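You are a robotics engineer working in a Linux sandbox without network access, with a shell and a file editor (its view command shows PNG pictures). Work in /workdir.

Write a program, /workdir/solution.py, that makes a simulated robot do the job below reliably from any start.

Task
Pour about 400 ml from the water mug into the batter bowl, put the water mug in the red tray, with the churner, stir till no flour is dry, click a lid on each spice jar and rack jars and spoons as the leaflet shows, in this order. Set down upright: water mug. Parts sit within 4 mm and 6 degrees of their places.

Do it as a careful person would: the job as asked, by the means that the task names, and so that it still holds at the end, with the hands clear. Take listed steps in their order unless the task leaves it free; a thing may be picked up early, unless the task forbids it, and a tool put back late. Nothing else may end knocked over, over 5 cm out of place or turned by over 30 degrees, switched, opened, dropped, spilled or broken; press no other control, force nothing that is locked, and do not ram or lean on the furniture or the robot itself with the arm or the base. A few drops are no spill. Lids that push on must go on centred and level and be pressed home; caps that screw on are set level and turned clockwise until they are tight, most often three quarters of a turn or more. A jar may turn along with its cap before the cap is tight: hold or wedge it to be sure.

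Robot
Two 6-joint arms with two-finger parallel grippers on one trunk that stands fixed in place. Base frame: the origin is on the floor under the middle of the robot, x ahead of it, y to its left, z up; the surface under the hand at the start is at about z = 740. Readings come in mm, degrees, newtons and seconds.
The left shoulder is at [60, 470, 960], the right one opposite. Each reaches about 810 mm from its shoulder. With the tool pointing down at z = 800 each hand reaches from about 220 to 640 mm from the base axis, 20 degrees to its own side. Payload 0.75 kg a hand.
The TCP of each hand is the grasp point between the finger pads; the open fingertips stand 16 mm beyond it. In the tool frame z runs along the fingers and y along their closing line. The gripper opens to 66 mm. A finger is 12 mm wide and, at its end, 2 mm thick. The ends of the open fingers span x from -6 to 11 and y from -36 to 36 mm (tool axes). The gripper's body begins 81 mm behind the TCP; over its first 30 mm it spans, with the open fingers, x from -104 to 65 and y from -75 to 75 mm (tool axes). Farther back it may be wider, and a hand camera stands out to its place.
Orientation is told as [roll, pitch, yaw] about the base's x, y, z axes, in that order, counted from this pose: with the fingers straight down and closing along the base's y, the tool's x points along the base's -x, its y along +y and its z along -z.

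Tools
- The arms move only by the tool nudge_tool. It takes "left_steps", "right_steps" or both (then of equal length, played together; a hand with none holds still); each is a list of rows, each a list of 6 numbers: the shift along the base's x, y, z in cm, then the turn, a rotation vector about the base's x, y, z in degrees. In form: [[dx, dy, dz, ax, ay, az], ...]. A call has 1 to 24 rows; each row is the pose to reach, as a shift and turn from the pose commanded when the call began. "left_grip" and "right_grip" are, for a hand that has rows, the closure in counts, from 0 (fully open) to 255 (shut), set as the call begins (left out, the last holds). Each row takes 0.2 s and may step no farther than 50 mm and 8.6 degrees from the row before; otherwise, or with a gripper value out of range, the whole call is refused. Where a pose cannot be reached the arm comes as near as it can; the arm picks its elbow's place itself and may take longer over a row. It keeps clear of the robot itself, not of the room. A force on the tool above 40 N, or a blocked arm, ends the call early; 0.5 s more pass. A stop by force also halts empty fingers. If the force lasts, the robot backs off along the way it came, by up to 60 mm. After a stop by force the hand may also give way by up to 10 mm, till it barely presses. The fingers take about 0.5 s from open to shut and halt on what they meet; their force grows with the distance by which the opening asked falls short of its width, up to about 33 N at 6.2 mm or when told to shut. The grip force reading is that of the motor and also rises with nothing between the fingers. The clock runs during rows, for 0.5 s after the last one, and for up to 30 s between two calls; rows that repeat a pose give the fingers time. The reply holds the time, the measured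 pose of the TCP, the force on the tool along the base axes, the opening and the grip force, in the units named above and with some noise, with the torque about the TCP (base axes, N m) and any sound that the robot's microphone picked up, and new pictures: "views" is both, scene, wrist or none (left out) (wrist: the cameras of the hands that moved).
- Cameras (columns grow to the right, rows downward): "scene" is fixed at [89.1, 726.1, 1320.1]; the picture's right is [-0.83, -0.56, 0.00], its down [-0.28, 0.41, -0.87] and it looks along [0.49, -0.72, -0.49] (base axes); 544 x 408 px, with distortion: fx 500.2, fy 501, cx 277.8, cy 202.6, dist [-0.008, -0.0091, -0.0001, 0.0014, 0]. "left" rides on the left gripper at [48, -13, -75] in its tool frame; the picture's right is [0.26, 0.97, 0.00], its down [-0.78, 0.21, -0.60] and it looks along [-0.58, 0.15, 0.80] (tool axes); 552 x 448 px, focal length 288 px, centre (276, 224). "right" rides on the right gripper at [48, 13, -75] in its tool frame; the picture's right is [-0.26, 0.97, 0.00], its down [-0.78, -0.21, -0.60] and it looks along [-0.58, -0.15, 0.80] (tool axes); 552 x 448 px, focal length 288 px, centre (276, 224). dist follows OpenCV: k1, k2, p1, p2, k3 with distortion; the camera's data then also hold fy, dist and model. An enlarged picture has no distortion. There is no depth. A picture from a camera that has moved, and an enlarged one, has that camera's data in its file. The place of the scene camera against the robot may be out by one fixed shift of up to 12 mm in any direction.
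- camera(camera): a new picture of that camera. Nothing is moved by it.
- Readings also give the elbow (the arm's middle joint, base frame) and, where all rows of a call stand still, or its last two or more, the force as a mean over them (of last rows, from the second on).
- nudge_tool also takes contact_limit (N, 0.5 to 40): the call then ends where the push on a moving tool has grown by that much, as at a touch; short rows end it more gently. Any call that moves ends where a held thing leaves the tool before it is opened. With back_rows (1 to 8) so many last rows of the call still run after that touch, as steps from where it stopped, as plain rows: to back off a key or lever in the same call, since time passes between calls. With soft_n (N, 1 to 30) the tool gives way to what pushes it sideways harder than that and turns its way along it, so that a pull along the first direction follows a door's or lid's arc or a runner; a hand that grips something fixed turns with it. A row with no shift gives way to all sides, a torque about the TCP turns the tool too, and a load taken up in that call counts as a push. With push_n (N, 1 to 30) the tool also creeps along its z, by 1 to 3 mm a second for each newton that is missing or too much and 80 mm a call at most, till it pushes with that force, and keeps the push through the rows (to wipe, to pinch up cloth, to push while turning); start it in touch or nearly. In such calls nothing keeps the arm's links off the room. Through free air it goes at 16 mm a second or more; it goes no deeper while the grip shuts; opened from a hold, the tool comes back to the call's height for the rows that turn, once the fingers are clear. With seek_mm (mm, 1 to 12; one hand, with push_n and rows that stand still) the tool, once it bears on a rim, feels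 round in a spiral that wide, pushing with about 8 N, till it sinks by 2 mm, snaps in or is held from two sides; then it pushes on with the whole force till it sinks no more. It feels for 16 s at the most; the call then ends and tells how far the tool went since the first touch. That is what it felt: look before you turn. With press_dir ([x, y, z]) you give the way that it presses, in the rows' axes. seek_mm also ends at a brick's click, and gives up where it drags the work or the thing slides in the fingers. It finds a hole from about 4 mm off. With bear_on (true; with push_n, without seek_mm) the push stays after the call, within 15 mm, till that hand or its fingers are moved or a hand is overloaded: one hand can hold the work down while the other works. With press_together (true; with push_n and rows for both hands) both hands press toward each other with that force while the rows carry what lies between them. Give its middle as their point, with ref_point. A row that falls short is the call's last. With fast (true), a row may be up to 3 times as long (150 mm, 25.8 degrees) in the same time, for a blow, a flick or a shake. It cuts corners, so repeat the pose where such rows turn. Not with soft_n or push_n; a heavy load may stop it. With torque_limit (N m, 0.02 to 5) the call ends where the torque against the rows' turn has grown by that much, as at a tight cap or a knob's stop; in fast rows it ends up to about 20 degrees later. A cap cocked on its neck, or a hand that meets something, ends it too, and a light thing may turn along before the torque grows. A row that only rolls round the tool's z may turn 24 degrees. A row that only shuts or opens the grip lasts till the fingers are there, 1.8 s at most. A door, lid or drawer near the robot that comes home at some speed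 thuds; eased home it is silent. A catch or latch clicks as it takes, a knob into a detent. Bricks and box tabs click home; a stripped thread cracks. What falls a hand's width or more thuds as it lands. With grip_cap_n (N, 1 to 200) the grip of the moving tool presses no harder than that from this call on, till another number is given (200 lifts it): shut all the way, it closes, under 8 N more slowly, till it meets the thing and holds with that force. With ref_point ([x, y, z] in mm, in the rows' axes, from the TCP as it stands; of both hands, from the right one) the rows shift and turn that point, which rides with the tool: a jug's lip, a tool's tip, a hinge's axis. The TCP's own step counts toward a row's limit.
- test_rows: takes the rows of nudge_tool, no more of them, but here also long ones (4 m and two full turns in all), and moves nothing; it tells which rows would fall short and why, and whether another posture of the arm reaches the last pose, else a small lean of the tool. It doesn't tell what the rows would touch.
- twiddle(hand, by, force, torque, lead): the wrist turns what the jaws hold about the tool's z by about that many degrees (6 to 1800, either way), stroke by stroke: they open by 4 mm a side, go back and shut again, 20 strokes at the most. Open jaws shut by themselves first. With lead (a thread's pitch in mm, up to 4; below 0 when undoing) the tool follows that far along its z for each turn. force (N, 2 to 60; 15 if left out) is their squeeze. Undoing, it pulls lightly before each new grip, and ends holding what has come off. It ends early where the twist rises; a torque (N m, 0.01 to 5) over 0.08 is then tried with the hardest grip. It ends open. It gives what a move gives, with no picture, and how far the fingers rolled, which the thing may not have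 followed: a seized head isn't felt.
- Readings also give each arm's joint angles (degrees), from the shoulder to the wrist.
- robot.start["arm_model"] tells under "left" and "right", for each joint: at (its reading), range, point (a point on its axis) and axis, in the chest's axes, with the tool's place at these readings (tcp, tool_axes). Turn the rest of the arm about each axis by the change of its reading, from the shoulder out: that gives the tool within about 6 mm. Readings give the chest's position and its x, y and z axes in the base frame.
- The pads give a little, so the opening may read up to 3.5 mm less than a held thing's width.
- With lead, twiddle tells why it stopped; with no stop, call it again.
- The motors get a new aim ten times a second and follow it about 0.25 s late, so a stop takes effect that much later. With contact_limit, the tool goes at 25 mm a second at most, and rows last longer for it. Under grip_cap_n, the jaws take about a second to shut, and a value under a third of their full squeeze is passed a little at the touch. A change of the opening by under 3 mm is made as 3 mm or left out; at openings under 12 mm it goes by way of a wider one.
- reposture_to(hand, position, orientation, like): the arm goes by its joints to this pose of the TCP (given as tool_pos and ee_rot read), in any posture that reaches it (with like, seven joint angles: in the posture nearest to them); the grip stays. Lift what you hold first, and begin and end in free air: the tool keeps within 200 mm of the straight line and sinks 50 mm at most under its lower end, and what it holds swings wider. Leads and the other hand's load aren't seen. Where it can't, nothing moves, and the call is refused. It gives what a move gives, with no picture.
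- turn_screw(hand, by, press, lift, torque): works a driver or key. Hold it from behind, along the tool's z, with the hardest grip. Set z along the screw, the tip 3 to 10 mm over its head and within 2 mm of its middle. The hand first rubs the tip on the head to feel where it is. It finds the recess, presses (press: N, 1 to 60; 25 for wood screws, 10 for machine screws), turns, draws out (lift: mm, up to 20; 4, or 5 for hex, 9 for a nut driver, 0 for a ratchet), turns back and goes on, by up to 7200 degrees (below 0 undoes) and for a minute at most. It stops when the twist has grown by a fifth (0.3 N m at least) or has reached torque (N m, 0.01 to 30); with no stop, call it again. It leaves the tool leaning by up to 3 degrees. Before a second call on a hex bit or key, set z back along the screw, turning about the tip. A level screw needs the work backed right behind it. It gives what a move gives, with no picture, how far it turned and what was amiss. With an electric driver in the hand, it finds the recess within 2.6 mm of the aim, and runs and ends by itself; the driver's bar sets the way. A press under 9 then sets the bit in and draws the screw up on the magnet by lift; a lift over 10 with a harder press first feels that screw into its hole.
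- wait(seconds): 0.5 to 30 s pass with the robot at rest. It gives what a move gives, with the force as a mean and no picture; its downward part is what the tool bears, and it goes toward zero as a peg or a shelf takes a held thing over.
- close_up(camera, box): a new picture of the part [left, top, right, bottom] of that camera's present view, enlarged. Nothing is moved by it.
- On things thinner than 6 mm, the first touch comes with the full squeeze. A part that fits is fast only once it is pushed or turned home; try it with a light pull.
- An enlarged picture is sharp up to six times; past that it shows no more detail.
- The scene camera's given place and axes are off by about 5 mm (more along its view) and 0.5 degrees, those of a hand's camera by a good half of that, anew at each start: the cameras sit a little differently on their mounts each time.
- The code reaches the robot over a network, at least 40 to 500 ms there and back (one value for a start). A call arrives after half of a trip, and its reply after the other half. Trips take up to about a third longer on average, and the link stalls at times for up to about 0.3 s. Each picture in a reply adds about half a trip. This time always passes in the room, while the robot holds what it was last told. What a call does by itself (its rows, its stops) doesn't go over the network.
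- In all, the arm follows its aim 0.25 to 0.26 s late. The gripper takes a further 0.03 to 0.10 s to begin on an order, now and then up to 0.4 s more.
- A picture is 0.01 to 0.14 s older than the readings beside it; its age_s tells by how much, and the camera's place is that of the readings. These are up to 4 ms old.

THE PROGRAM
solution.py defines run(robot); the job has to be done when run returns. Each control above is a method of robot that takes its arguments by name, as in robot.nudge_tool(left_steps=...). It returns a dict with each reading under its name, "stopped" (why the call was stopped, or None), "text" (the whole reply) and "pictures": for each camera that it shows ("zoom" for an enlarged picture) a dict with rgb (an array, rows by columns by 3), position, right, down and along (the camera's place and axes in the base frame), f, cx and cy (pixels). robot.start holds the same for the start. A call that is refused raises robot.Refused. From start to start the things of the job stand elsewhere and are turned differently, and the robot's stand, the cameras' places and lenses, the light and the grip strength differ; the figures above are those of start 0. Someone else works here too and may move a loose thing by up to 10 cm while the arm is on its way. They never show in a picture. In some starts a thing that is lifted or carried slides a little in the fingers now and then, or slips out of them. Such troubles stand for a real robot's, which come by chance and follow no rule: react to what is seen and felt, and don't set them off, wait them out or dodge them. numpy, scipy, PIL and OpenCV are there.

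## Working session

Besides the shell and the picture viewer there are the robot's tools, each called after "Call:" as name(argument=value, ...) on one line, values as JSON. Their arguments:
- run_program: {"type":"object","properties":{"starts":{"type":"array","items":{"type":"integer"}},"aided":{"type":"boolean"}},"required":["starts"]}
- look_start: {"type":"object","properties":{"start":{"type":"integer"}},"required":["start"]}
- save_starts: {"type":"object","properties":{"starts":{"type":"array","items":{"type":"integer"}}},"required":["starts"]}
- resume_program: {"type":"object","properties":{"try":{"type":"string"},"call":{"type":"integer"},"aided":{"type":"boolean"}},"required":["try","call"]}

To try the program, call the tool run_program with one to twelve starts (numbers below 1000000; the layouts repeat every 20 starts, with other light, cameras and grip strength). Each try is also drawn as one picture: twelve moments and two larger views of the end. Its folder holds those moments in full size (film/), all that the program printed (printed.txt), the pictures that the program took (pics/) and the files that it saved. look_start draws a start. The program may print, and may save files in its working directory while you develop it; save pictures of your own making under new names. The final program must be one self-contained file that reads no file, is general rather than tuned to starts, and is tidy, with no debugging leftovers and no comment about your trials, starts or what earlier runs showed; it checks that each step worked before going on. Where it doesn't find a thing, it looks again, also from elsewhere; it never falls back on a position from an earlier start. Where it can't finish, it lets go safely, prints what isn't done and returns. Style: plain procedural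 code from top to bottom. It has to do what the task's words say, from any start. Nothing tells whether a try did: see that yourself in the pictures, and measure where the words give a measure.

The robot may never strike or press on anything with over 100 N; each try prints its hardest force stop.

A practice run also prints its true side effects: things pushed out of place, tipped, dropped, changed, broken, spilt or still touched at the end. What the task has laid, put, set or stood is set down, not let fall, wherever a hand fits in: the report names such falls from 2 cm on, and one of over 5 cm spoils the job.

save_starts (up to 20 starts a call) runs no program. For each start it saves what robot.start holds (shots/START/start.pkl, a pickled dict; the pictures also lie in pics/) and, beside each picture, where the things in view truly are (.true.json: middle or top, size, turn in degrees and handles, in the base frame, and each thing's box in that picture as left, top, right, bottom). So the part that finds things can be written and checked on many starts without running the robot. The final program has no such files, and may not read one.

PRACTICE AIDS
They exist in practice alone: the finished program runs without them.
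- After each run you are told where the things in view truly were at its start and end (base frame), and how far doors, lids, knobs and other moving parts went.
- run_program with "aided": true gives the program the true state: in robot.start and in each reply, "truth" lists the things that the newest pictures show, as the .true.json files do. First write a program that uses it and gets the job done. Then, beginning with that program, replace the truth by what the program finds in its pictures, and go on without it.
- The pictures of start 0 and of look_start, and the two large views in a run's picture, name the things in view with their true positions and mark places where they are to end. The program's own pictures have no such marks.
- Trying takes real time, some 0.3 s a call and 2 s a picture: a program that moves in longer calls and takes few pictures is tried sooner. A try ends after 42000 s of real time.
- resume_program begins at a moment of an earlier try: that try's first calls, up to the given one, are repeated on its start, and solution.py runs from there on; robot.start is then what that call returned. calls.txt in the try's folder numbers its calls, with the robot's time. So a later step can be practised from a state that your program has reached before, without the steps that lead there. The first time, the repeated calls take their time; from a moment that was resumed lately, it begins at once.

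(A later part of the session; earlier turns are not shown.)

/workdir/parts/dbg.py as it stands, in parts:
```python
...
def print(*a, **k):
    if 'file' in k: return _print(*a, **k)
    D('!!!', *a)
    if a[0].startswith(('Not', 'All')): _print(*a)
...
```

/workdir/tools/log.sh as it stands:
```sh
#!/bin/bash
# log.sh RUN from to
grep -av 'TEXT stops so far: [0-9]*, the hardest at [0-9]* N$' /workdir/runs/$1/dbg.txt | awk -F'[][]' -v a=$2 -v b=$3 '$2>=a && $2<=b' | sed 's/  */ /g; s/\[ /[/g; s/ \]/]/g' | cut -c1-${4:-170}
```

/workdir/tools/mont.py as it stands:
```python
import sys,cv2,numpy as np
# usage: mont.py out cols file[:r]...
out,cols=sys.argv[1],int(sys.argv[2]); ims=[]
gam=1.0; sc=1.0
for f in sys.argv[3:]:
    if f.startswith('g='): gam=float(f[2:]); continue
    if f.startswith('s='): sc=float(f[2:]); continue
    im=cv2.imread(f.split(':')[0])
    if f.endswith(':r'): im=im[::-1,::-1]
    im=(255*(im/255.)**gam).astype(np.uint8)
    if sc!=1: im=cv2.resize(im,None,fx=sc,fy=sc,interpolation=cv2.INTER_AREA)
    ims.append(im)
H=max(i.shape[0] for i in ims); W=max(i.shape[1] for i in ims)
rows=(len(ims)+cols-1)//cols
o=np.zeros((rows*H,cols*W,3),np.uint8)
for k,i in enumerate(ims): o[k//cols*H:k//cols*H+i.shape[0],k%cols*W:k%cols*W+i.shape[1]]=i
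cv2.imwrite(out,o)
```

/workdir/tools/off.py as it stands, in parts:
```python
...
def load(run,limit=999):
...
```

```bash
cd /workdir; cat parts/dbg.py; cat dev_switch; cat tools/mk.sh
```

```text
# ---- development harness
import pickle, time, traceback, os, sys
np.set_printoptions(precision=1, suppress=True, linewidth=200)
SWITCH = open('/workdir/dev_switch').read(); WALL = 50
LOG = []; T0 = time.time()
DBG = open('dbg.txt', 'w', buffering=1) if os.getcwd().startswith('/workdir/runs') else sys.stdout
def D(*a): print('[%d]' % getattr(getattr(state, 'robot', None), 'n', 0), *['%.1f' % x if isinstance(x, (float, np.floating)) else x for x in a], file=DBG)
class Proxy:
    def __init__(s, r, n=0): s._r = r; s.start = r.start; s.Refused = r.Refused; s.n = n; s.truth = []; s.last = None; s.t = 0
    def __getattr__(s, name):
        f = getattr(s._r, name)
        def g(**k):
            if s.n > 1700: raise RuntimeError('call cap')
            if time.time() - T0 > WALL * 60: raise RuntimeError('wall cap')
            try: r = f(**k)
            except s.Refused as e: s.n += 1; D('REFUSED', name, str(e)[:200]); LOG.append((name, k, None)); raise
            s.n += 1; d = dict(r, wall=time.time() - T0); s.t = r.get('t', s.t)
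            if 'left_tool_pos' in r: s.last = r
            if r.get('truth') and d.get('pictures'): s.truth = r['truth']
            if d.get('pictures'):
                d['pictures'] = {c: dict(p, rgb=cv2.imencode('.png', np.ascontiguousarray(p['rgb']))[1]) for c, p in d['pictures'].items()}
            extra = [l for l in r['text'].split('\n') if not l.startswith(('t:', 'left_', 'right_', 'chest', 'picture', 'truth', 'left joints', 'right joints', 'stops so far')) and l.strip()]
            if extra and name != 'camera' and name != 'close_up': D('TEXT', ' / '.join(extra)[:300])
            LOG.append((name, k, d)); return r
        return g
def dump(): pickle.dump((dict(state.robot.start), LOG), open('log.pkl', 'wb'))
def checkpoint(tag):
    d = {k: v for k, v in vars(state).items() if k not in ('robot',)}
    pickle.dump((state.robot.n, d), open('ck_%d.pkl' % state.robot.n, 'wb'))
def restore(robot, path):
    n, d = pickle.load(open('/workdir/runs/' + path + '.pkl', 'rb')); vars(state).update(d); state.robot = Proxy(robot, n)
def F(h): return np.array(state.robot.last[h + '_wrist_force'])
def S(s): return '%s tilt%d sw%d c%.1f r%d' % (s.hand[0], np.degrees(np.arccos(-s.hold.axes[2, 2])) + .5, wrap(forward(work_pose(s)[1]) - azimuth_to(s.hand, s.site.origin)), s.cost, apart(s.site.origin, SHOULDER[s.hand]))
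def TR(thing):
    w = {'capped': thing.name, 'jar': thing.name}.get(thing.kind, thing.kind); T = [t for t in state.robot.truth if w in t['name'] and 'centre' in t]
    if not T: return ''
    t = min(T, key=lambda t: apart(t['centre'], thing.origin)); return 'TRUE %s yaw %s tilt %s z %s' % (t['centre'], t['yaw'], t.get('tilt'), t.get('foot_top_z'))
def hook(name, before=None, after=None):
    f = globals()[name]
    def g(*a, **k):
        pre = before(*a, **k) if before else None
        r = f(*a, **k)
        if after: after(pre, r, *a, **k)
        return r
    globals()[name] = g
def rel(s, o): p, a = held_pose(s.hand); return np.r_[(p - o) @ rot_z(s.yaw), np.degrees(a[:2, 2] @ rot_z(s.yaw)[:2, :2])]
_sight = sight
def sight(view, thing, spread, reaches=(8, 4, 2.5), *a):
    fit = _sight(view, thing, spread, reaches, *a)
    if reaches[0] > 8: D('  sight', thing.name, fit and 'match %.2f shown %.2f' % (fit.match, fit.shown), fit and to_local(thing, fit.origin), fit and turn_vector(thing.axes.T @ fit.axes), 'd', length(view.place - thing.origin))
    return fit
hook('match_rim', None, lambda p, r, v, o, *a: D('  rim', r[0], r[1] - o))
hook('water_line', None, lambda p, r, v, m: D('  level', r[0], '%.3f' % r[1], water_up_to(r[0])))
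hook('grip', lambda t, s: D('GRIP', t.name, S(s)), lambda p, r, t, s: D('  gap', state.arms[s.hand].gap, 'off', state.arms[s.hand].grasp.origin + s.hold.axes.T @ s.hold.point, F(s.hand)))
hook('hover', lambda s, o: D('PUT', state.arms[s.hand].load.name, S(s)))
hook('lower', lambda s, o, a: rel(s, o), lambda p, r, s, o, a: D('  lower', a, p, '->', rel(s, o), F(s.hand)))
hook('bear_down', None, lambda p, r, h, pt, a, f: D('  bear', f, 'snap', int(state.lidded.snapped), (tool_pose(h)[0] - pt) @ rot_z(forward(a)), F(h), state.arms[h].gap))
def _miss(h, p, a, *k): finish(h); return (tool_pose(h)[0] - p) @ rot_z(azimuth_to(h, p)), state.robot.n
hook('settle', _miss, lambda p, r, h, pt, a, *k: D('  settle', p[0], state.robot.n - p[1], _miss(h, pt, a)[0]))
hook('dry_lumps', None, lambda p, r, v: D('  lumps', [(int(a), q[:2].round()) for a, q in r], 'sim', state.robot.t, 'wall', (time.time() - T0) / 60))
hook('find_in', None, lambda p, r, v: D('FIND', len(v), [(t.name, t.status) for t in state.things if t.status in ('lost', 'missing')]))
hook('measure', lambda v, t: t.origin.copy(), lambda p, r, v, t: D('  seen', r, t.name, t.origin[:2], yaw_of(t), 'jump', apart(p, t.origin), TR(t)))
hook('survey', None, lambda p, r: D('SURVEY', [(t.name, t.status) for t in state.things if t.status != 'known'], [a.errors[:6] for a in state.arms.values()]))
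hook('attempt', lambda w, *a: (checkpoint(w), D('=====', w, 'sim', state.robot.t, 'cpu', time.process_time(), 'wall', (time.time() - T0) / 60)))
hook('push', lambda t, l: (t.origin.copy(), yaw_of(t), D('PUSH', t.name, len(l), l[0], l[-1], TR(t))), lambda p, r, t, l: D('  pushed', t.name, p[0][:2], p[1], '->', t.origin[:2], yaw_of(t), TR(t)))
hook('probe', None, lambda p, r, s, m: D('  probe', r, rel(s, m), F(s.hand)))
hook('tip_mug', lambda s, w, rest: D('TIP', w, rest, tilt_keeping(rest), 'nearer', s.nearer, 'side', s.hold.side, 'sim', state.robot.t), lambda p, r, s, w, rest: D('  tipped sim', state.robot.t, 'wall', (time.time() - T0) / 60, state.arms[s.hand].gap))
hook('water_in_mug', None, lambda p, r: D('WATER', r))
_print = print
def print(*a, **k):
    if 'file' in k: return _print(*a, **k)
    D('!!!', *a)
    if a[0].startswith(('Not', 'All')): _print(*a)
_run = run
def run(robot):
    try: main(robot)
    except Exception: D(traceback.format_exc()[-1200:]); _print('CRASH')
    D('END sim', state.robot.t, 'cpu', time.process_time()); dump()
def main(robot): _run(Proxy(robot))
dry
#!/bin/bash
cd /workdir; cat parts/[a-z]_*.py parts/dbg.py "$@" > solution.py; python -c "import solution"
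```

```bash
cd /workdir; python tools/stats.py 031 | cut -c1-220 | tail -40; grep -h '!!!' runs/031_*/dbg.txt | cut -c1-150 | grep -v 'All done'
```

```text
148 | +S +S +S +bS +S +S | + + ---+ + -+ + | t0 203  stir 44 back 18 close 107 rack 144 spoon 55 away 3 = 372 tr 0 [274] !!! All done.
151 | +S +S +S +S +S +S | + + + ---+ + + | t0 325  stir 49 back 18 close 146 rack 143 spoon 61 away 3 = 422 tr 1 [305] !!! All done.
156 | +S -+S +S +S +S +bS | + + + + + + | t0 173  stir 46 back 16 close 112 rack 113 spoon 59 away 2 = 351 tr 0 [229] !!! All done.
161 | +S --+S +S +S +S +S | + + + + -+ + | t0 148  stir 49 back 16 close 144 rack 112 spoon 55 away 3 = 380 tr 1 [235] !!! All done.
165 | +S +S +S +bS +S +S | + + --+ + + + | t0 161  stir 46 back 14 close 102 rack 116 spoon 50 away 2 = 332 tr 0 [243] !!! All done.
166 | +S +S +S +S +b +S | + + + + -+ + | t0 217  stir 45 back 17 close 101 rack 138 spoon 158 away 3 = 463 tr 1 [311] !!! All done.
169 | +S +S +bS +S +S +S | -+ + + + + + | t0 186  stir 48 back 17 close 104 rack 130 spoon 113 away 3 = 417 tr 3 [286] !!! All done.
170 | +bS +bS +S +bS +bS +S | ----+ + --+ + + + | t0 126  stir 41 back 15 close 144 rack 132 spoon 75 away 3 = 411 tr 1 [276] !!! All done.
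174 | +S +S +S +S +S +bS | + -+ --+ -+ + + | t0 182  stir 47 back 16 close 110 rack 143 spoon 72 away 3 = 394 tr 0 [274] !!! All done.
177 | +bS +S +bS +S +bS +S | -+ + + + -+ -+ | t0 223  stir 52 back 16 close 155 rack 129 spoon 53 away 3 = 410 tr 1 [292] !!! All done.
178 | +bS +bS +bS +bS +S +bS | ---------+ + --+ + + -+ | t0 139  stir 47 back 15 close 121 rack 197 spoon 75 away 2 = 459 tr 2 [346] !!! All done.
179 | +S +S +S +S +S +S | + + + + + + | t0 228  stir 43 back 16 close 106 rack 131 spoon 56 away 3 = 357 tr 1 [254] !!! All done.
[161] !!! While trying to close the turmeric jar: the turmeric is not where it was.
[110] !!! While trying to close the salt jar: the salt is not where it was.
[259] !!! While trying to rack spoon 1: spoon 1 is off the middle of its slot.
[230] !!! While trying to rack spoon 1: the fingers do not hold the spoon 1.
[233] !!! While trying to rack spoon 1: the spoon 1 is not where it was.
[266] !!! While trying to rack spoon 2: spoon 2 is off the middle of its slot.
[236] !!! While trying to rack spoon 2: the fingers do not hold the spoon 2.
[138] !!! While trying to close the salt jar: the salt is not where it was.
[193] !!! While trying to rack the turmeric jar: the rack is not where it was.
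[331] !!! While trying to rack spoon 1: spoon 1 is off the middle of its slot.
[50] !!! While trying to draw the rack near: the rack is not where it was.
```

```bash
cd /workdir; for d in runs/031_*; do a=$(grep '===== put the churner back' $d/dbg.txt | head -1 | sed 's/===== put the churner back//'); b=$(grep 'END sim' $d/dbg.txt); echo "$d $a | $b"; done; for s in 151 170 161 177; do echo; echo $s; grep -n -B12 -A10 'is not where it was' runs/031_start$s/dbg.txt | cut -c1-170 | head -26; done
```

```text
runs/031_start148 [95]  sim 248.0 cpu 43.2 wall 7.0 | [274] END sim 576.8 cpu 49.3
runs/031_start151 [132]  sim 374.8 cpu 49.1 wall 8.9 | [305] END sim 748.1 cpu 56.4
runs/031_start156 [73]  sim 219.5 cpu 41.4 wall 6.3 | [229] END sim 524.9 cpu 46.6
runs/031_start161 [67]  sim 197.3 cpu 39.7 wall 6.0 | [235] END sim 528.2 cpu 45.4
runs/031_start165 [76]  sim 207.3 cpu 42.0 wall 6.2 | [243] END sim 493.9 cpu 47.8
runs/031_start166 [94]  sim 262.5 cpu 43.5 wall 6.9 | [311] END sim 681.0 cpu 56.6
runs/031_start169 [82]  sim 234.8 cpu 42.4 wall 6.7 | [286] END sim 603.7 cpu 52.0
runs/031_start170 [58]  sim 167.8 cpu 39.1 wall 5.6 | [276] END sim 538.1 cpu 45.6
runs/031_start174 [82]  sim 230.4 cpu 42.3 wall 6.7 | [274] END sim 577.1 cpu 48.3
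runs/031_start177 [105]  sim 275.8 cpu 45.0 wall 7.1 | [292] END sim 633.8 cpu 52.3
runs/031_start178 [67]  sim 186.7 cpu 41.6 wall 5.9 | [346] END sim 599.1 cpu 50.3
runs/031_start179 [99]  sim 271.7 cpu 43.3 wall 7.1 | [254] END sim 585.5 cpu 49.4

151
155-[156] TEXT heard: snap
156-[156]   bear 25.0 snap 1 [-2.1  0.5 -2.4] [-1.1 -1.2  6.4] 46.2
157-[156] ===== close the turmeric jar sim 433.7 cpu 49.7 wall 10.0
158-[156] GRIP lid 1 r tilt0 sw0 c0.0 r505
159-[157]   sight lid 1 match 1.00 shown 1.00 [ 0.4  0.3 -0.6] [ 0.  0. -0.] d 143.5
160-[157]   seen True lid 1 [ 482.6 -191.6] -12.0 jump 0.3 TRUE [337.0, -158.0, 747.0] yaw 128.0 tilt 0 z [740.0, 755.0]
161-[158]   settle [0.1 0.2 0.4] 0 [0.1 0.2 0.4]
162-[159]   gap 47.1 off [-0.3 -0.  -0.4] [-0.5 -1.4  6.6]
163-[160]   sight turmeric match 0.00 shown 1.00 [0. 0. 0.] [0. 0. 0.] d 237.1
164-[160]   seen False turmeric [472.8 -77.9] 0.1 jump 0.0 TRUE [405.0, -134.0, 769.0] yaw -57.0 tilt 0 z [740.0, 798.0]
165-[161]   sight turmeric match 0.00 shown 1.00 [0. 0. 0.] [0. 0. 0.] d 265.2
166-[161]   seen False turmeric [472.8 -77.9] 0.1 jump 0.0 TRUE [405.0, -134.0, 769.0] yaw -57.0 tilt 0 z [740.0, 798.0]
167:[161] !!! While trying to close the turmeric jar: the turmeric is not where it was.
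168-[166] FIND 3 []
169-[166] PUT lid 1 r tilt0 sw0 c0.0 r506
170-[169]   settle [-0.5  0.8 -3.2] 1 [ 1.6 -0.2  0.1]
171-[172]   lower (7, 3, -0.5) [ 1.6 -0.2 13.1  0.2  0. ] -> [-0.7 -0.7  0.3 -0.   0.1] [-1.  -0.8  8.2]
172-[172] GRIP lid 5 r tilt0 sw0 c0.0 r415
173-[173]   sight lid 5 match 1.00 shown 1.00 [-0.1  0.3 -0. ] [-0. -0. -0.] d 141.1
174-[173]   seen True lid 5 [ 337.4 -160. ] 13.1 jump 0.3 TRUE [337.0, -158.0, 747.0] yaw 128.0 tilt 0 z [740.0, 755.0]
175-[174]   settle [-0.9 -1.4 -1.5] 0 [-0.9 -1.4 -1.5]
176-[175]   gap 46.2 off [-1.1  0.  -2. ] [-0.3 -1.4  6.8]
177-[176]   sight turmeric match 0.93 shown 1.00 [ 0.8  0.5 -0.2] [-0.  0.  0.] d 226.9

170

161
110-[105] TEXT heard: snap
111-[105]   bear 25.0 snap 1 [-4.4 -0.  -3.8] [-1.4 -0.8  1.3] 46.0
112-[105] ===== close the salt jar sim 273.9 cpu 40.5 wall 7.4
113-[105] GRIP lid 4 r tilt0 sw0 c0.0 r523
114-[106]   sight lid 4 match 0.97 shown 1.00 [ 0.6  0.3 -0.6] [-0.  0. -0.] d 138.7
115-[106]   seen True lid 4 [ 488.5 -169. ] 0.8 jump 0.3 TRUE [490.0, -165.0, 747.0] yaw 172.0 tilt 0 z [740.0, 755.0]
116-[107]   settle [1.5 0.3 2. ] 0 [1.5 0.3 2. ]
117-[108]   gap 47.0 off [ 2.9 -0.   1.7] [-0.3 -0.6  2.8]
118-[109]   sight salt match 0.00 shown 1.00 [0. 0. 0.] [0. 0. 0.] d 247.8
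119-[109]   seen False salt [ 400.  -283.1] 3.7 jump 0.0 TRUE [355.0, -315.0, 769.0] yaw 45.0 tilt 0 z [740.0, 798.0]
120-[110]   sight salt match 0.00 shown 1.00 [0. 0. 0.] [0. 0. 0.] d 230.1
121-[110]   seen False salt [ 400.  -283.1] 3.7 jump 0.0 TRUE [355.0, -315.0, 769.0] yaw 45.0 tilt 0 z [740.0, 798.0]
122:[110] !!! While trying to close the salt jar: the salt is not where it was.
123-[115] FIND 3 []
124-[115] PUT lid 4 r tilt0 sw0 c0.0 r523
125-[117]   settle [-0.1  1.2  0.8] 0 [-0.1  1.2  0.8]
126-[120]   lower (7, 3, -0.5) [ 0.   1.2 13.8 -0.2 -0. ] -> [-0.4 -1.4  0.2  0.   0. ] [-5.2 -3.3  4.5]
127-[120] GRIP lid 1 r tilt0 sw0 c0.0 r381
128-[121]   sight lid 1 match 0.93 shown 1.00 [ 0.8 -0.2 -0.9] [-0.   0.   0.8] d 135.8
129-[121]   seen True lid 1 [ 442.5 -472.2] -18.0 jump 0.7 TRUE [491.0, -166.0, 747.0] yaw 172.0 tilt 0 z [740.0, 755.0]
130-[123]   settle [-2.4 -1.2 -1.5] 1 [ 0.7 -0.4 -0.1]
131-[124]   gap 47.0 off [2.9 0.  1.4] [-0.2  0.3 -0.3]
132-[125]   sight salt match 0.93 shown 1.00 [ 0.3  0.2 -0.4] [-0.  0.  0.] d 249.2

177
131-[133] TEXT heard: snap
132-[133]   bear 25.0 snap 1 [-4.8  0.  -9.6] [ 0.7  0.2 -2.3] 46.2
133-[133] ===== close the salt jar sim 341.1 cpu 45.8 wall 8.1
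134-[133] GRIP lid 3 r tilt0 sw0 c0.0 r479
135-[134]   sight lid 3 match 1.00 shown 1.00 [ 0.3  0.1 -0.9] [ 0.  0. -0.] d 142.5
136-[134]   seen True lid 3 [ 475.3 -230.2] 15.7 jump 0.2 TRUE [469.0, -227.0, 747.0] yaw -65.0 tilt 0 z [740.0, 755.0]
137-[135]   settle [1.7 0.7 0.6] 0 [1.7 0.7 0.6]
138-[136]   gap 46.9 off [ 2.3 -0.   0.4] [-4.8 -2.7  1.4]
139-[137]   sight salt match 0.00 shown 0.83 [0. 0. 0.] [0. 0. 0.] d 254.3
140-[137]   seen False salt [ 414.  -118.2] -7.2 jump 0.0 TRUE [464.0, -123.0, 769.0] yaw 90.0 tilt 0 z [740.0, 798.0]
141-[138]   sight salt match 0.00 shown 1.00 [0. 0. 0.] [0. 0. 0.] d 236.8
142-[138]   seen False salt [ 414.  -118.2] -7.2 jump 0.0 TRUE [464.0, -123.0, 769.0] yaw 90.0 tilt 0 z [740.0, 798.0]
143:[138] !!! While trying to close the salt jar: the salt is not where it was.
144-[143] FIND 3 []
145-[143] PUT lid 3 r tilt0 sw0 c0.0 r479
146-[147]   settle [-2.4  3.2 -1.7] 2 [-0.6 -0.7 -2.4]
147-[150]   lower (7, 3, -0.5) [-0.7 -0.7 10.6  0.2  0.1] -> [-0.7 -0.6  2.8  0.  -0.1] [-2.2 -1.7  8.5]
148-[150] GRIP lid 3 r tilt0 sw0 c0.0 r478
149-[151]   sight lid 3 match 1.00 shown 1.00 [ 0.6 -0.4 -0.9] [ 0.   0.  -0.4] d 145.1
150-[151]   seen True lid 3 [ 475.6 -231.2] 32.5 jump 0.7 TRUE [469.0, -228.0, 747.0] yaw -69.0 tilt 0 z [740.0, 755.0]
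151-[152]   settle [-2.1  0.1 -1.5] 0 [-2.1  0.1 -1.5]
152-[153]   gap 46.2 off [-1.8  0.  -1.6] [-4.  -2.3  4.8]
153-[154]   sight salt match 0.93 shown 0.97 [-0.5  0.3 -0.5] [-0.  0. -0.] d 230.6
```

```bash
cd /workdir; python - <<'E'
import pickle,glob,numpy as np
for d in sorted(glob.glob('runs/027_*')):
    try: st,L=pickle.load(open(d+'/log.pkl','rb'))
    except Exception as e: print(d,e); continue
    t=np.array([(r['t'],r['wall']) for n,k,r in L if r and 't' in r and 'wall' in r])
    # cost per sim s in windows of 20 s from the end
    T=t[-1,0]; out=[]
    for a in range(200,0,-20):
        w0,w1=np.interp([T-a,T-a+20],t[:,0],t[:,1]); out.append((w1-w0)/20)
    print(d[-7:], 'T %.0f'%T, ' '.join('%4.0f'%x for x in out))
print()
for d in sorted(glob.glob('runs/030_*')):
    try: st,L=pickle.load(open(d+'/log.pkl','rb'))
    except Exception as e: print(d,e); continue
    t=np.array([(r['t'],r['wall']) for n,k,r in L if r and 't' in r and 'wall' in r])
    T=t[-1,0]; out=[]
    for a in range(80,0,-10):
        w0,w1=np.interp([T-a,T-a+10],t[:,0],t[:,1]); out.append((w1-w0)/10)
    print(d[-8:], 'T %.0f'%T, ' '.join('%4.0f'%x for x in out))
E
```

```text
start80 T 518    1   32   97   85   93   83   76   83   79   77
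start81 T 560    1    1   50   95   96   99   80   88   85   82
start82 T 556    1    9   94   90   96   87   79   84   81   85
start83 T 555    1    2   66   95   95   93   81   87   83   81
start85 T 499    2    1   74   94   95   95   80   86   85   81
start86 T 516    3    1    2   88  101  100   81   87   86   82
start89 T 495    1    1   83   92   93   93   79   86   84   79
start92 T 508    1    1   76   93   93   96   80   87   86   81
start93 T 540    1   10   95   90   94   84   76   82   78   77
start94 T 563    1    2   88   95   95   86   76   85   81   79
start97 T 519    1   30   97   84   92   81   75   81   76   75
start98 T 516    1    2   88   90   92   92   78   86   82   78

start141 T 335    1    1   56  111  105  109   91   93
start144 T 437    1    2    8   90  112  109   99   91
start146 T 446    1    2   22  103  106  111   90   88
start147 T 347    1    1   58  112  108  109   91   88
start148 T 416    1    2   33  108  105  105   95   91
start150 T 304    1    1   43  105  102  107   89   83
start151 T 647    1    1    1   56  116  110  105   98
start155 T 389    1    2   19   95  114  107  103   92
start156 T 479    1    1    2   90  112  106   96   89
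start157 T 476    1    2   39  111  106  106   89   90
start158 T 380    1    1   33  105  108  106   90   83
start159 T 355    1    1   53  109  105  106   90   85
```

```bash
cd /workdir; tools/log.sh 031_start178 160 205 170 | grep -v 'sight\|settle' | head -60; echo; tools/log.sh 031_start166 222 311 170 | grep -v 'sight' | head -90
```

```text
[166] probe False [-1.4 0.2 -2.1 0.6 -0.2] [-0.2 -0.9 2.6]
[169] probe False [-0. -0. -1.7 0.3 0.1] [-2.1 -0.7 3.5]
[172] probe False [1.2 0.9 -0.6 0.4 -0.2] [-9.6 -6.3 7.]
[177] probe False [2.6 0.5 -1.1 0.1 0.] [-4.7 -4.1 7.]
[181] probe False [3. 2.6 -0.7 0.2 -0.4] [-10.2 -7.8 6.4]
[184] probe False [3. 0.2 -1. 0.3 0.3] [-11.8 -7.5 9.1]
[187] probe False [-0.6 -1.6 -3.1 0.3 0.] [-3.4 -2.3 4.8]
[190] probe False [1.5 0.2 -2.3 0.4 0.1] [-3. -2.1 6.6]
[193] probe False [2.6 0.3 -2. 0.4 0.3] [-10.3 -7.6 9.4]
[193] !!! While trying to rack the turmeric jar: the rack is not where it was.
[198] FIND 3 []
[198] PUT turmeric r tilt49 sw8 c0.2 r405

[224] settle [-4.3 2.7 -6.8] 2 [0.1 0.4 -0.6]
[225] probe True [-1.3 -0.2 -7.8 1. -0.7] [0. -0.4 1.3]
[226] lower [-1.5] [-1.3 -0.2 6.2 1. -0.7] -> [-0.3 -0.3 0.2 -0.2 -0.1] [13.7 6.1 -2.7]
[226] ===== rack spoon 1 sim 519.0 cpu 48.3 wall 11.9
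[226] GRIP spoon 1 r tilt20 sw80 c0.9 r582
[227] seen True spoon 1 [639.3 -407.6] -95.0 jump 0.3 TRUE [640.0, -406.0, 758.0] yaw -96.0 tilt 1 z [739.0, 776.0]
[231] settle [3.7 -2.2 6.9] 2 [0. -0.4 0.1]
[232] settle [0.5 -0.4 0.3] 0 [0.5 -0.4 0.3]
[234] gap 19.0 off [-1. 0.1 -0.1] [-3.7 -0.5 2.1]
[235] seen True rack [632.2 -161.5] -80.6 jump 0.5 TRUE [633.0, -161.0, 754.0] yaw -81.0 tilt 0 z [740.0, 768.0]
[235] PUT spoon 1 r tilt20 sw-12 c1.7 r629
[241] settle [0.8 0.8 -4.1] 5 [-1.2 0.1 -0.7]
[244] lower (7, 3, -0.5) [1.3 0.3 12.2 -0.1 -0.1] -> [-2.3 -1. 3.3 0.6 0.1] [-1.6 0.1 2.1]
[247] settle [3.6 0.8 -9.8] 3 [0.5 -0.3 2.]
[250] lower (7, 3, -0.5) [-0.7 0.3 15.1 0.2 -0.4] -> [2.5 -0.8 -3.2 -0.4 0.] [-3.9 -1. 4.4]
[254] settle [-4.3 1.9 -16.1] 4 [-0.2 -1.8 -1.7]
[257] lower (7, 3, -0.5) [-0. 1.8 11.2 -0.2 0.1] -> [-1.8 0.2 1.9 0.4 0.4] [1.9 0.3 2.5]
[259] seen True spoon 1 [651.4 -234.8] -170.4 jump 4.2 TRUE [653.0, -234.0, 772.0] yaw -170.0 tilt 1 z [754.0, 790.0]
[259] !!! While trying to rack spoon 1: spoon 1 is off the middle of its slot.
[259] GRIP spoon 1 r tilt20 sw-12 c3.8 r636
[260] seen True spoon 1 [651.8 -234.8] -170.4 jump 0.4 TRUE [653.0, -234.0, 772.0] yaw -170.0 tilt 1 z [754.0, 790.0]
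[262] settle [0.4 0.5 -0.2] 0 [0.4 0.5 -0.2]
[263] settle [0.5 0.5 -0.1] 0 [0.5 0.5 -0.1]
[265] gap 19.4 off [0.7 0.1 -0.6] [-1.4 -0.9 1.7]
[265] PUT spoon 1 r tilt20 sw-12 c1.7 r629
[270] settle [3.5 -0.3 0.7] 4 [0.8 0.2 2.2]
[273] lower (7, 3, -0.5) [-0.9 -0.4 15.3 0.3 0.] -> [0.4 -0.1 -0.5 0.2 0.] [1.1 0.4 4.7]
[275] seen True spoon 1 [644.8 -236.] -168.8 jump 1.3 TRUE [645.0, -235.0, 772.0] yaw -169.0 tilt 1 z [753.0, 790.0]
[275] ===== rack spoon 2 sim 598.7 cpu 49.7 wall 13.5
[275] PUSH spoon 2 15 [-30.9 3.9 12.] [-60.9 -104.1 8.] TRUE [742.0, -396.0, 758.0] yaw -70.0 tilt 1 z [739.0, 776.0]
[276] seen True spoon 2 [740.6 -396.] -68.1 jump 0.6 TRUE [742.0, -396.0, 758.0] yaw -70.0 tilt 1 z [739.0, 776.0]
[279] settle [2.7 0.5 -1.4] 1 [0.8 -0.6 0.1]
[283] FIND 3 []
[283] pushed spoon 2 [741.1 -395.8] -68.3 -> [659.7 -380.7] -12.1 TRUE [661.0, -380.0, 758.0] yaw -12.0 tilt 0 z [740.0, 775.0]
[283] PUSH spoon 2 12 [24.8 36.8 15.] [-44.7 -40.4 15.] TRUE [661.0, -380.0, 758.0] yaw -12.0 tilt 0 z [740.0, 775.0]
[284] seen True spoon 2 [658.9 -380.3] -11.2 jump 0.9 TRUE [661.0, -380.0, 758.0] yaw -12.0 tilt 0 z [740.0, 775.0]
[287] settle [-2.1 -2.4 -0.7] 1 [-0.5 -2.4 0.]
[291] FIND 3 []
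[291] pushed spoon 2 [659.7 -380.7] -12.1 -> [637.2 -391.5] -164.6 TRUE [638.0, -391.0, 758.0] yaw -164.0 tilt 1 z [740.0, 776.0]
[291] GRIP spoon 2 r tilt10 sw7 c0.0 r582
[292] seen True spoon 2 [637.1 -391.4] -164.4 jump 0.1 TRUE [638.0, -391.0, 758.0] yaw -164.0 tilt 1 z [740.0, 776.0]
[295] settle [0.1 -1.3 0.3] 1 [0.7 -1.1 1.]
[297] settle [0.8 -1.1 1.] 1 [-0.2 -0.6 -1.7]
[299] gap 16.3 off [-6.3 -0.1 -3.4] [-3.2 -0.5 1.2]
[300] seen True rack [632.3 -161.6] -80.5 jump 0.2 TRUE [633.0, -161.0, 754.0] yaw -81.0 tilt 0 z [740.0, 768.0]
[300] PUT spoon 2 r tilt10 sw-7 c1.4 r620
[305] settle [-0.5 -6.3 -2.2] 4 [-0.3 -0.2 -1.]
[308] lower (7, 3, -0.5) [0.3 0.3 11.9 -0.1 -0.4] -> [-0.2 0.1 -0.3 0.1 0.3] [2.2 1. 2.8]
[310] seen True spoon 2 [652.8 -290.8] -172.2 jump 3.0 TRUE [654.0, -290.0, 772.0] yaw -173.0 tilt 1 z [753.0, 790.0]
[310] ===== take the hands away sim 677.7 cpu 56.6 wall 14.9
[311] !!! All done.
[311] END sim 681.0 cpu 56.6
```

```bash
cd /workdir; tools/log.sh 031_start178 154 167 190; echo ...; tools/log.sh 031_start178 193 222 190 | head -70; echo; tools/log.sh 031_start166 30 80 150 | grep -v 'sight\|settle'
```

```text
[155] settle [-1.3 1.5 -1.1] 1 [-1. 1.1 -0.9]
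[156] gap 46.5 off [-1. 0.1 0.] [-1.9 -0.5 0.1]
[158] REFUSED reposture_to it found no way there; nothing moved
[159] sight rack match 1.00 shown 0.25 [0.2 -0.2 0.5] [-0. 0. -0.3] d 201.3
[159] seen True rack [639.5 -193.] -87.1 jump 0.4 TRUE [635.0, -190.0, 754.0] yaw -87.0 tilt 0 z [740.0, 768.0]
[159] PUT turmeric r tilt49 sw0 c0.5 r731
[165] settle [-1.2 2.3 -1.4] 5 [-1.4 0.4 -3.7]
[166] probe False [-1.4 0.2 -2.1 0.6 -0.2] [-0.2 -0.9 2.6]
...
[193] probe False [2.6 0.3 -2. 0.4 0.3] [-10.3 -7.6 9.4]
[193] !!! While trying to rack the turmeric jar: the rack is not where it was.
[198] FIND 3 []
[198] PUT turmeric r tilt49 sw8 c0.2 r405
[203] settle [0.5 0.9 -2.2] 1 [0.3 0.7 1.6]
[206] lower (7, 3, -0.5) [0.5 0.6 14.7 -0.1 0.1] -> [0.7 1.8 -0. -0.2 -0.3] [-1.1 -2.5 4.8]
[206] GRIP turmeric r tilt49 sw8 c0.2 r405
[209] sight turmeric match 0.87 shown 1.00 [-4. -0.7 -0.2] [0. -0. -0.] d 219.4
[209] seen True turmeric [321.8 -165.5] 57.4 jump 4.4 TRUE [317.0, -164.0, 769.0] yaw -44.0 tilt 0 z [740.0, 798.0]
[212] sight turmeric match 0.90 shown 1.00 [1.6 -0.3 0.2] [0. -0. 0.] d 157.0
[214] settle [1.4 0.5 0.2] 1 [0.3 0.7 -0.]
[215] gap 46.4 off [-0.2 -0.1 -0.3] [-0.6 -1.5 3.5]
[217] REFUSED reposture_to it found no way there; nothing moved
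[218] sight rack match 1.00 shown 0.28 [-0.1 0.5 0.5] [-0. 0. -0.2] d 197.6
[218] seen True rack [639.5 -192.9] -87.0 jump 0.4 TRUE [635.0, -190.0, 754.0] yaw -87.0 tilt 0 z [740.0, 768.0]
[218] PUT turmeric r tilt49 sw0 c0.4 r731
[221] settle [-1.9 -0.4 -0.7] 2 [0.6 0.3 1.1]
[222] probe True [-0.8 -0. -8.3 1. -0.1] [-5. -4. 3.1]

[30] seen True tray [681.6 332.4] 5.8 jump 2.9 
[30] ===== bring lid 1 near sim 113.8 cpu 35.8 wall 4.4
[30] ===== bring lid 2 near sim 113.8 cpu 35.8 wall 4.4
[30] ===== bring lid 3 near sim 113.8 cpu 35.8 wall 4.4
[30] ===== bring lid 4 near sim 113.8 cpu 35.9 wall 4.4
[30] ===== bring lid 5 near sim 113.8 cpu 35.9 wall 4.4
[30] ===== bring lid 6 near sim 113.8 cpu 35.9 wall 4.4
[30] ===== draw the rack near sim 113.8 cpu 35.9 wall 4.4
[30] GRIP salt r tilt0 sw0 c0.0 r559
[32] seen True salt [523.4 -157.7] -0.3 jump 0.5 TRUE [524.0, -157.0, 769.0] yaw -151.0 tilt 0 z [740.0, 798.0]
[34] gap 40.5 off [1.9 -0.1 0.5] [1.6 0.4 5.1]
[34] PUT salt r tilt0 sw0 c0.0 r460
[39] lower (7, 3, -0.5) [1.5 0.5 13.3 0. 0.1] -> [1. -2. -0.1 -0.1 -0.2] [1.4 1. 5.1]
[40] seen True salt [407.2 -165.1] 40.6 jump 0.7 TRUE [408.0, -164.0, 769.0] yaw -144.0 tilt 0 z [740.0, 798.0]
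[40] PUSH rack 12 [-59.6 -21.4 19.] [-21.4 -76.5 17.] TRUE [669.0, -143.0, 754.0] yaw -90.0 tilt 0 z [740.0, 768.0]
[41] seen True rack [668.8 -143.8] -90.2 jump 0.3 TRUE [669.0, -143.0, 754.0] yaw -90.0 tilt 0 z [740.0, 768.0]
[48] FIND 3 []
[48] pushed rack [669. -143.6] -90.3 -> [632.2 -161.8] -80.6 TRUE [633.0, -161.0, 754.0] yaw -81.0 tilt 0 z [740.0, 768.0]
[48] ===== draw the rack near sim 154.0 cpu 37.9 wall 5.0
[48] ===== bring spoon 1 within reach sim 154.0 cpu 37.9 wall 5.0
[48] ===== bring spoon 2 within reach sim 154.0 cpu 38.2 wall 5.0
[48] ===== bring the coriander jar near sim 154.0 cpu 39.1 wall 5.0
[48] GRIP coriander l tilt10 sw0 c0.3 r612
[50] seen True coriander [520.8 66.9] -3.4 jump 1.7 TRUE [521.0, 67.0, 769.0] yaw 93.0 tilt 0 z [740.0, 798.0]
[54] gap 40.5 off [1.5 -0. 0.6] [-5.3 5.5 1.3]
[54] PUT coriander l tilt10 sw0 c0.0 r509
[59] lower (7, 3, -0.5) [-1.1 -1.6 12.4 -0.1 0.] -> [0.8 -0.5 -0.7 -0.3 0.1] [-1.5 3. 1.8]
[60] seen True coriander [280. 8.8] -64.0 jump 0.2 TRUE [280.0, 8.0, 769.0] yaw 70.0 tilt 0 z [740.0, 798.0]
[60] ===== bring the cumin jar near sim 179.7 cpu 40.3 wall 5.4
[60] ===== bring the salt jar near sim 179.7 cpu 40.3 wall 5.4
[60] ===== bring the mustard jar near sim 179.7 cpu 40.4 wall 5.4
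[60] ===== bring the chilli jar near sim 179.7 cpu 40.4 wall 5.4
[60] GRIP chilli r tilt20 sw0 c0.6 r650
[62] seen True chilli [346. 113.4] 4.7 jump 1.1 TRUE [346.0, 114.0, 769.0] yaw -40.0 tilt 0 z [740.0, 798.0]
[64] gap 40.1 off [2.7 -0.1 0.5] [-1.4 -1. 0.7]
[64] PUT chilli r tilt20 sw16 c0.5 r371
[68] lower (7, 3, -0.5) [-2.2 2.1 11.9 0.5 -0.2] -> [0.9 0. -0.7 -0.4 0.1] [1.3 -0.6 7.7]
[69] seen True chilli [330.8 -213.] 59.4 jump 1.3 TRUE [331.0, -213.0, 769.0] yaw -44.0 tilt 0 z [740.0, 798.0]
[69] ===== bring the turmeric jar near sim 201.3 cpu 41.7 wall 5.7
[69] GRIP turmeric r tilt0 sw0 c0.0 r293
[70] seen True turmeric [296.1 -296.3] -0.2 jump 0.5 TRUE [297.0, -296.0, 769.0] yaw -66.0 tilt 0 z [740.0, 798.0]
[72] gap 40.1 off [0.5 0. -0.3] [1.9 2.2 7.]
[72] PUT turmeric r tilt0 sw0 c0.0 r395
[76] lower (7, 3, -0.5) [-1.7 -2.1 13.8 -0.1 -0.3] -> [1.6 0.6 0.5 -0.2 0.] [-6.6 0.7 5.7]
[77] seen True turmeric [456.5 -489.4] -2.7 jump 0.2 TRUE [457.0, -489.0, 769.0] yaw -106.0 tilt 0 z [740.0, 798.0]
[77] ===== stir the batter sim 217.2 cpu 42.8 wall 6.0
[77] GRIP churner l tilt0 sw-47 c0.1 r489
[78] seen True churner [441.3 160.8] 93.8 jump 1.2 TRUE [441.0, 163.0, 756.0] yaw 3.0 tilt 90 z [740.0, 771.0]
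```

```bash
cd /workdir; grep -h 'lumps\|VARIANT\|STEEP' runs/030_*/dbg.txt | cut -c1-200 | head -70
```

```text
[113] VARIANT C 115
[121]   lumps [(553, array([-16., -11.])), (525, array([13.,  9.])), (199, array([  4., -17.])), (37, array([61., 22.]))] sim 306.9 wall 84.1
[127]   lumps [(226, array([ 38., -20.])), (182, array([ 11., -44.])), (151, array([33., 40.])), (43, array([-14.,  32.]))] sim 322.4 wall 110.3
[136] VARIANT A 115
[144]   lumps [(371, array([-55.,  28.])), (212, array([ 5., 61.])), (163, array([ 48., -15.])), (104, array([28., 50.])), (80, array([-59., -28.]))] sim 418.7 wall 95.1
    lumps = dry_lumps(view)
  File "solution.py", line 2014, in dry_lumps
[148] VARIANT B 66
[153]   lumps [(3228, array([-26.,   3.])), (1519, array([34., 38.])), (262, array([ 16., -53.])), (172, array([25.,  4.])), (123, array([ 50., -20.])), (107, array([50., -2.])), (76, array([-64.,  17
[153] VARIANT B 66
[159]   lumps [(46, array([ 7., 64.])), (30, array([-66.,  14.])), (15, array([57., 23.]))] sim 432.5 wall 105.7
    lumps = dry_lumps(view)
  File "solution.py", line 2014, in dry_lumps
[124] VARIANT C 115
[132]   lumps [(1745, array([23., 14.])), (85, array([-60., -22.])), (49, array([ 56., -26.])), (19, array([-15.,  60.]))] sim 318.6 wall 84.7
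[132] VARIANT C 115
[149] VARIANT A 115
[157]   lumps [(474, array([43., 39.])), (350, array([-56.,  16.])), (293, array([ 42., -41.])), (130, array([61., 12.])), (53, array([ 58., -22.])), (51, array([-61., -24.])), (36, array([-36., -52.]
[163]   lumps [(205, array([32., 52.])), (33, array([-59., -29.])), (32, array([-36., -52.])), (22, array([-63., -14.])), (14, array([ 60., -12.]))] sim 409.8 wall 117.4
[104] VARIANT B 66
[110]   lumps [(3436, array([ 4., 12.])), (315, array([-59.,  16.])), (275, array([-46.,  -8.])), (158, array([29., 57.])), (106, array([-34., -38.])), (54, array([-53.,  37.])), (48, array([ 14., -61
[110] VARIANT B 66
[116]   lumps [(70, array([-30.,  14.])), (37, array([-65.,  11.])), (9, array([-22.,  60.]))] sim 284.2 wall 93.4
[120]   lumps [(9, array([38., 52.]))] sim 296.1 wall 110.8
[122]   lumps [] sim 300.7 wall 117.1
[221] VARIANT C 115
[229]   lumps [(1292, array([-4., -5.])), (65, array([38., 33.])), (54, array([51., 28.])), (24, array([49., 38.]))] sim 633.5 wall 102.9
[148] VARIANT C 115
[156]   lumps [(1102, array([15., 16.])), (577, array([-19.,  -0.])), (305, array([-57.,  -9.])), (230, array([58., 24.])), (44, array([ 29., -54.]))] sim 366.1 wall 86.4
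[156] VARIANT C 115
[171] VARIANT A 115
[179]   lumps [(111, array([-64.,   5.])), (109, array([ 29., -49.])), (109, array([53., 22.])), (56, array([-39., -47.]))] sim 460.7 wall 94.1
[185]   lumps [(17, array([-48.,  44.]))] sim 479.2 wall 122.0
[157] VARIANT C 115
[165]   lumps [(438, array([ 9., 19.])), (421, array([  5., -27.])), (166, array([-57., -27.])), (159, array([52., 20.])), (24, array([48., -2.])), (17, array([ -9., -28.])), (12, array([38., 45.]))] 
[171]   lumps [(125, array([-55., -24.])), (91, array([22., 37.])), (87, array([29., -7.])), (36, array([ 28., -40.])), (9, array([-57.,  31.]))] sim 469.4 wall 119.6
[133] VARIANT B 66
[139]   lumps [(4475, array([-2., 12.])), (397, array([-31., -43.])), (288, array([-32.,  48.])), (107, array([ -1., -60.])), (54, array([ 14., -57.]))] sim 342.9 wall 64.7
[139] VARIANT B 66
[145]   lumps [(163, array([-59., -10.]))] sim 362.0 wall 97.9
[147]   lumps [] sim 367.2 wall 105.5
[133] VARIANT C 115
[141]   lumps [(1045, array([-5.,  1.])), (531, array([16., 23.])), (67, array([-44., -33.])), (52, array([ 45., -40.])), (9, array([-55., -35.]))] sim 326.5 wall 82.4
[141] VARIANT C 115
```

```bash
cd /workdir; for d in runs/030_*; do echo $d $(ls $d/pics | wc -l) $(ls $d/pics | tail -4); done; ls runs/030_start150 runs/030_start150/film; ls runs/027_start80/pics | tail -30
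```

```text
runs/030_start141 102 151_zoom.json 151_zoom.png 158_zoom.json 158_zoom.png
runs/030_start144 128 169_right.json 169_right.png 179_zoom.json 179_zoom.png
runs/030_start146 120 187_zoom.json 187_zoom.png 194_zoom.json 194_zoom.png
runs/030_start147 110 153_right.json 153_right.png 162_zoom.json 162_zoom.png
runs/030_start148 128 192_zoom.json 192_zoom.png 199_zoom.json 199_zoom.png
runs/030_start150 102 148_zoom.json 148_zoom.png 150_zoom.json 150_zoom.png
runs/030_start151 212 261_right.json 261_right.png 271_zoom.json 271_zoom.png
runs/030_start155 124 179_right.json 179_right.png 188_zoom.json 188_zoom.png
runs/030_start156 146 216_zoom.json 216_zoom.png 222_zoom.json 222_zoom.png
runs/030_start157 140 201_zoom.json 201_zoom.png 207_zoom.json 207_zoom.png
runs/030_start158 126 178_zoom.json 178_zoom.png 180_zoom.json 180_zoom.png
runs/030_start159 114 162_right.json 162_right.png 172_zoom.json 172_zoom.png
runs/030_start150:
calls.txt
ck_122.pkl
ck_2.pkl
ck_25.pkl
ck_62.pkl
ck_80.pkl
ck_89.pkl
dbg.txt
film
film.png
log.pkl
pics
printed.txt
solution.py

runs/030_start150/film:
00_0s.png
01_18s.png
02_32s.png
03_54s.png
04_100s.png
05_113s.png
06_138s.png
07_161s.png
08_192s.png
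09_225s.png
10_253s.png
11_304s.png
184_left.json
184_left.png
188_left.json
188_left.png
198_left.json
198_left.png
200_zoom.json
200_zoom.png
230_left.json
230_left.png
232_left.json
232_left.png
237_left.json
237_left.png
239_left.json
239_left.png
241_left.json
241_left.png
245_left.json
245_left.png
250_left.json
250_left.png
258_left.json
258_left.png
266_left.json
266_left.png
270_left.json
270_left.png
280_right.json
280_right.png
```

```bash
cd /workdir; ls runs/030_start150/pics/*zoom.png | tail -5; ls runs/030_start158/pics/*zoom.png | tail -4; python tools/mont.py view/m1.png 4 s=0.7 $(ls runs/030_start150/pics/*zoom.png | tail -4) $(ls runs/030_start158/pics/*zoom.png | tail -4)
```

```text
runs/030_start150/pics/125_zoom.png
runs/030_start150/pics/136_zoom.png
runs/030_start150/pics/143_zoom.png
runs/030_start150/pics/148_zoom.png
runs/030_start150/pics/150_zoom.png
runs/030_start158/pics/158_zoom.png
runs/030_start158/pics/171_zoom.png
runs/030_start158/pics/178_zoom.png
runs/030_start158/pics/180_zoom.png
```

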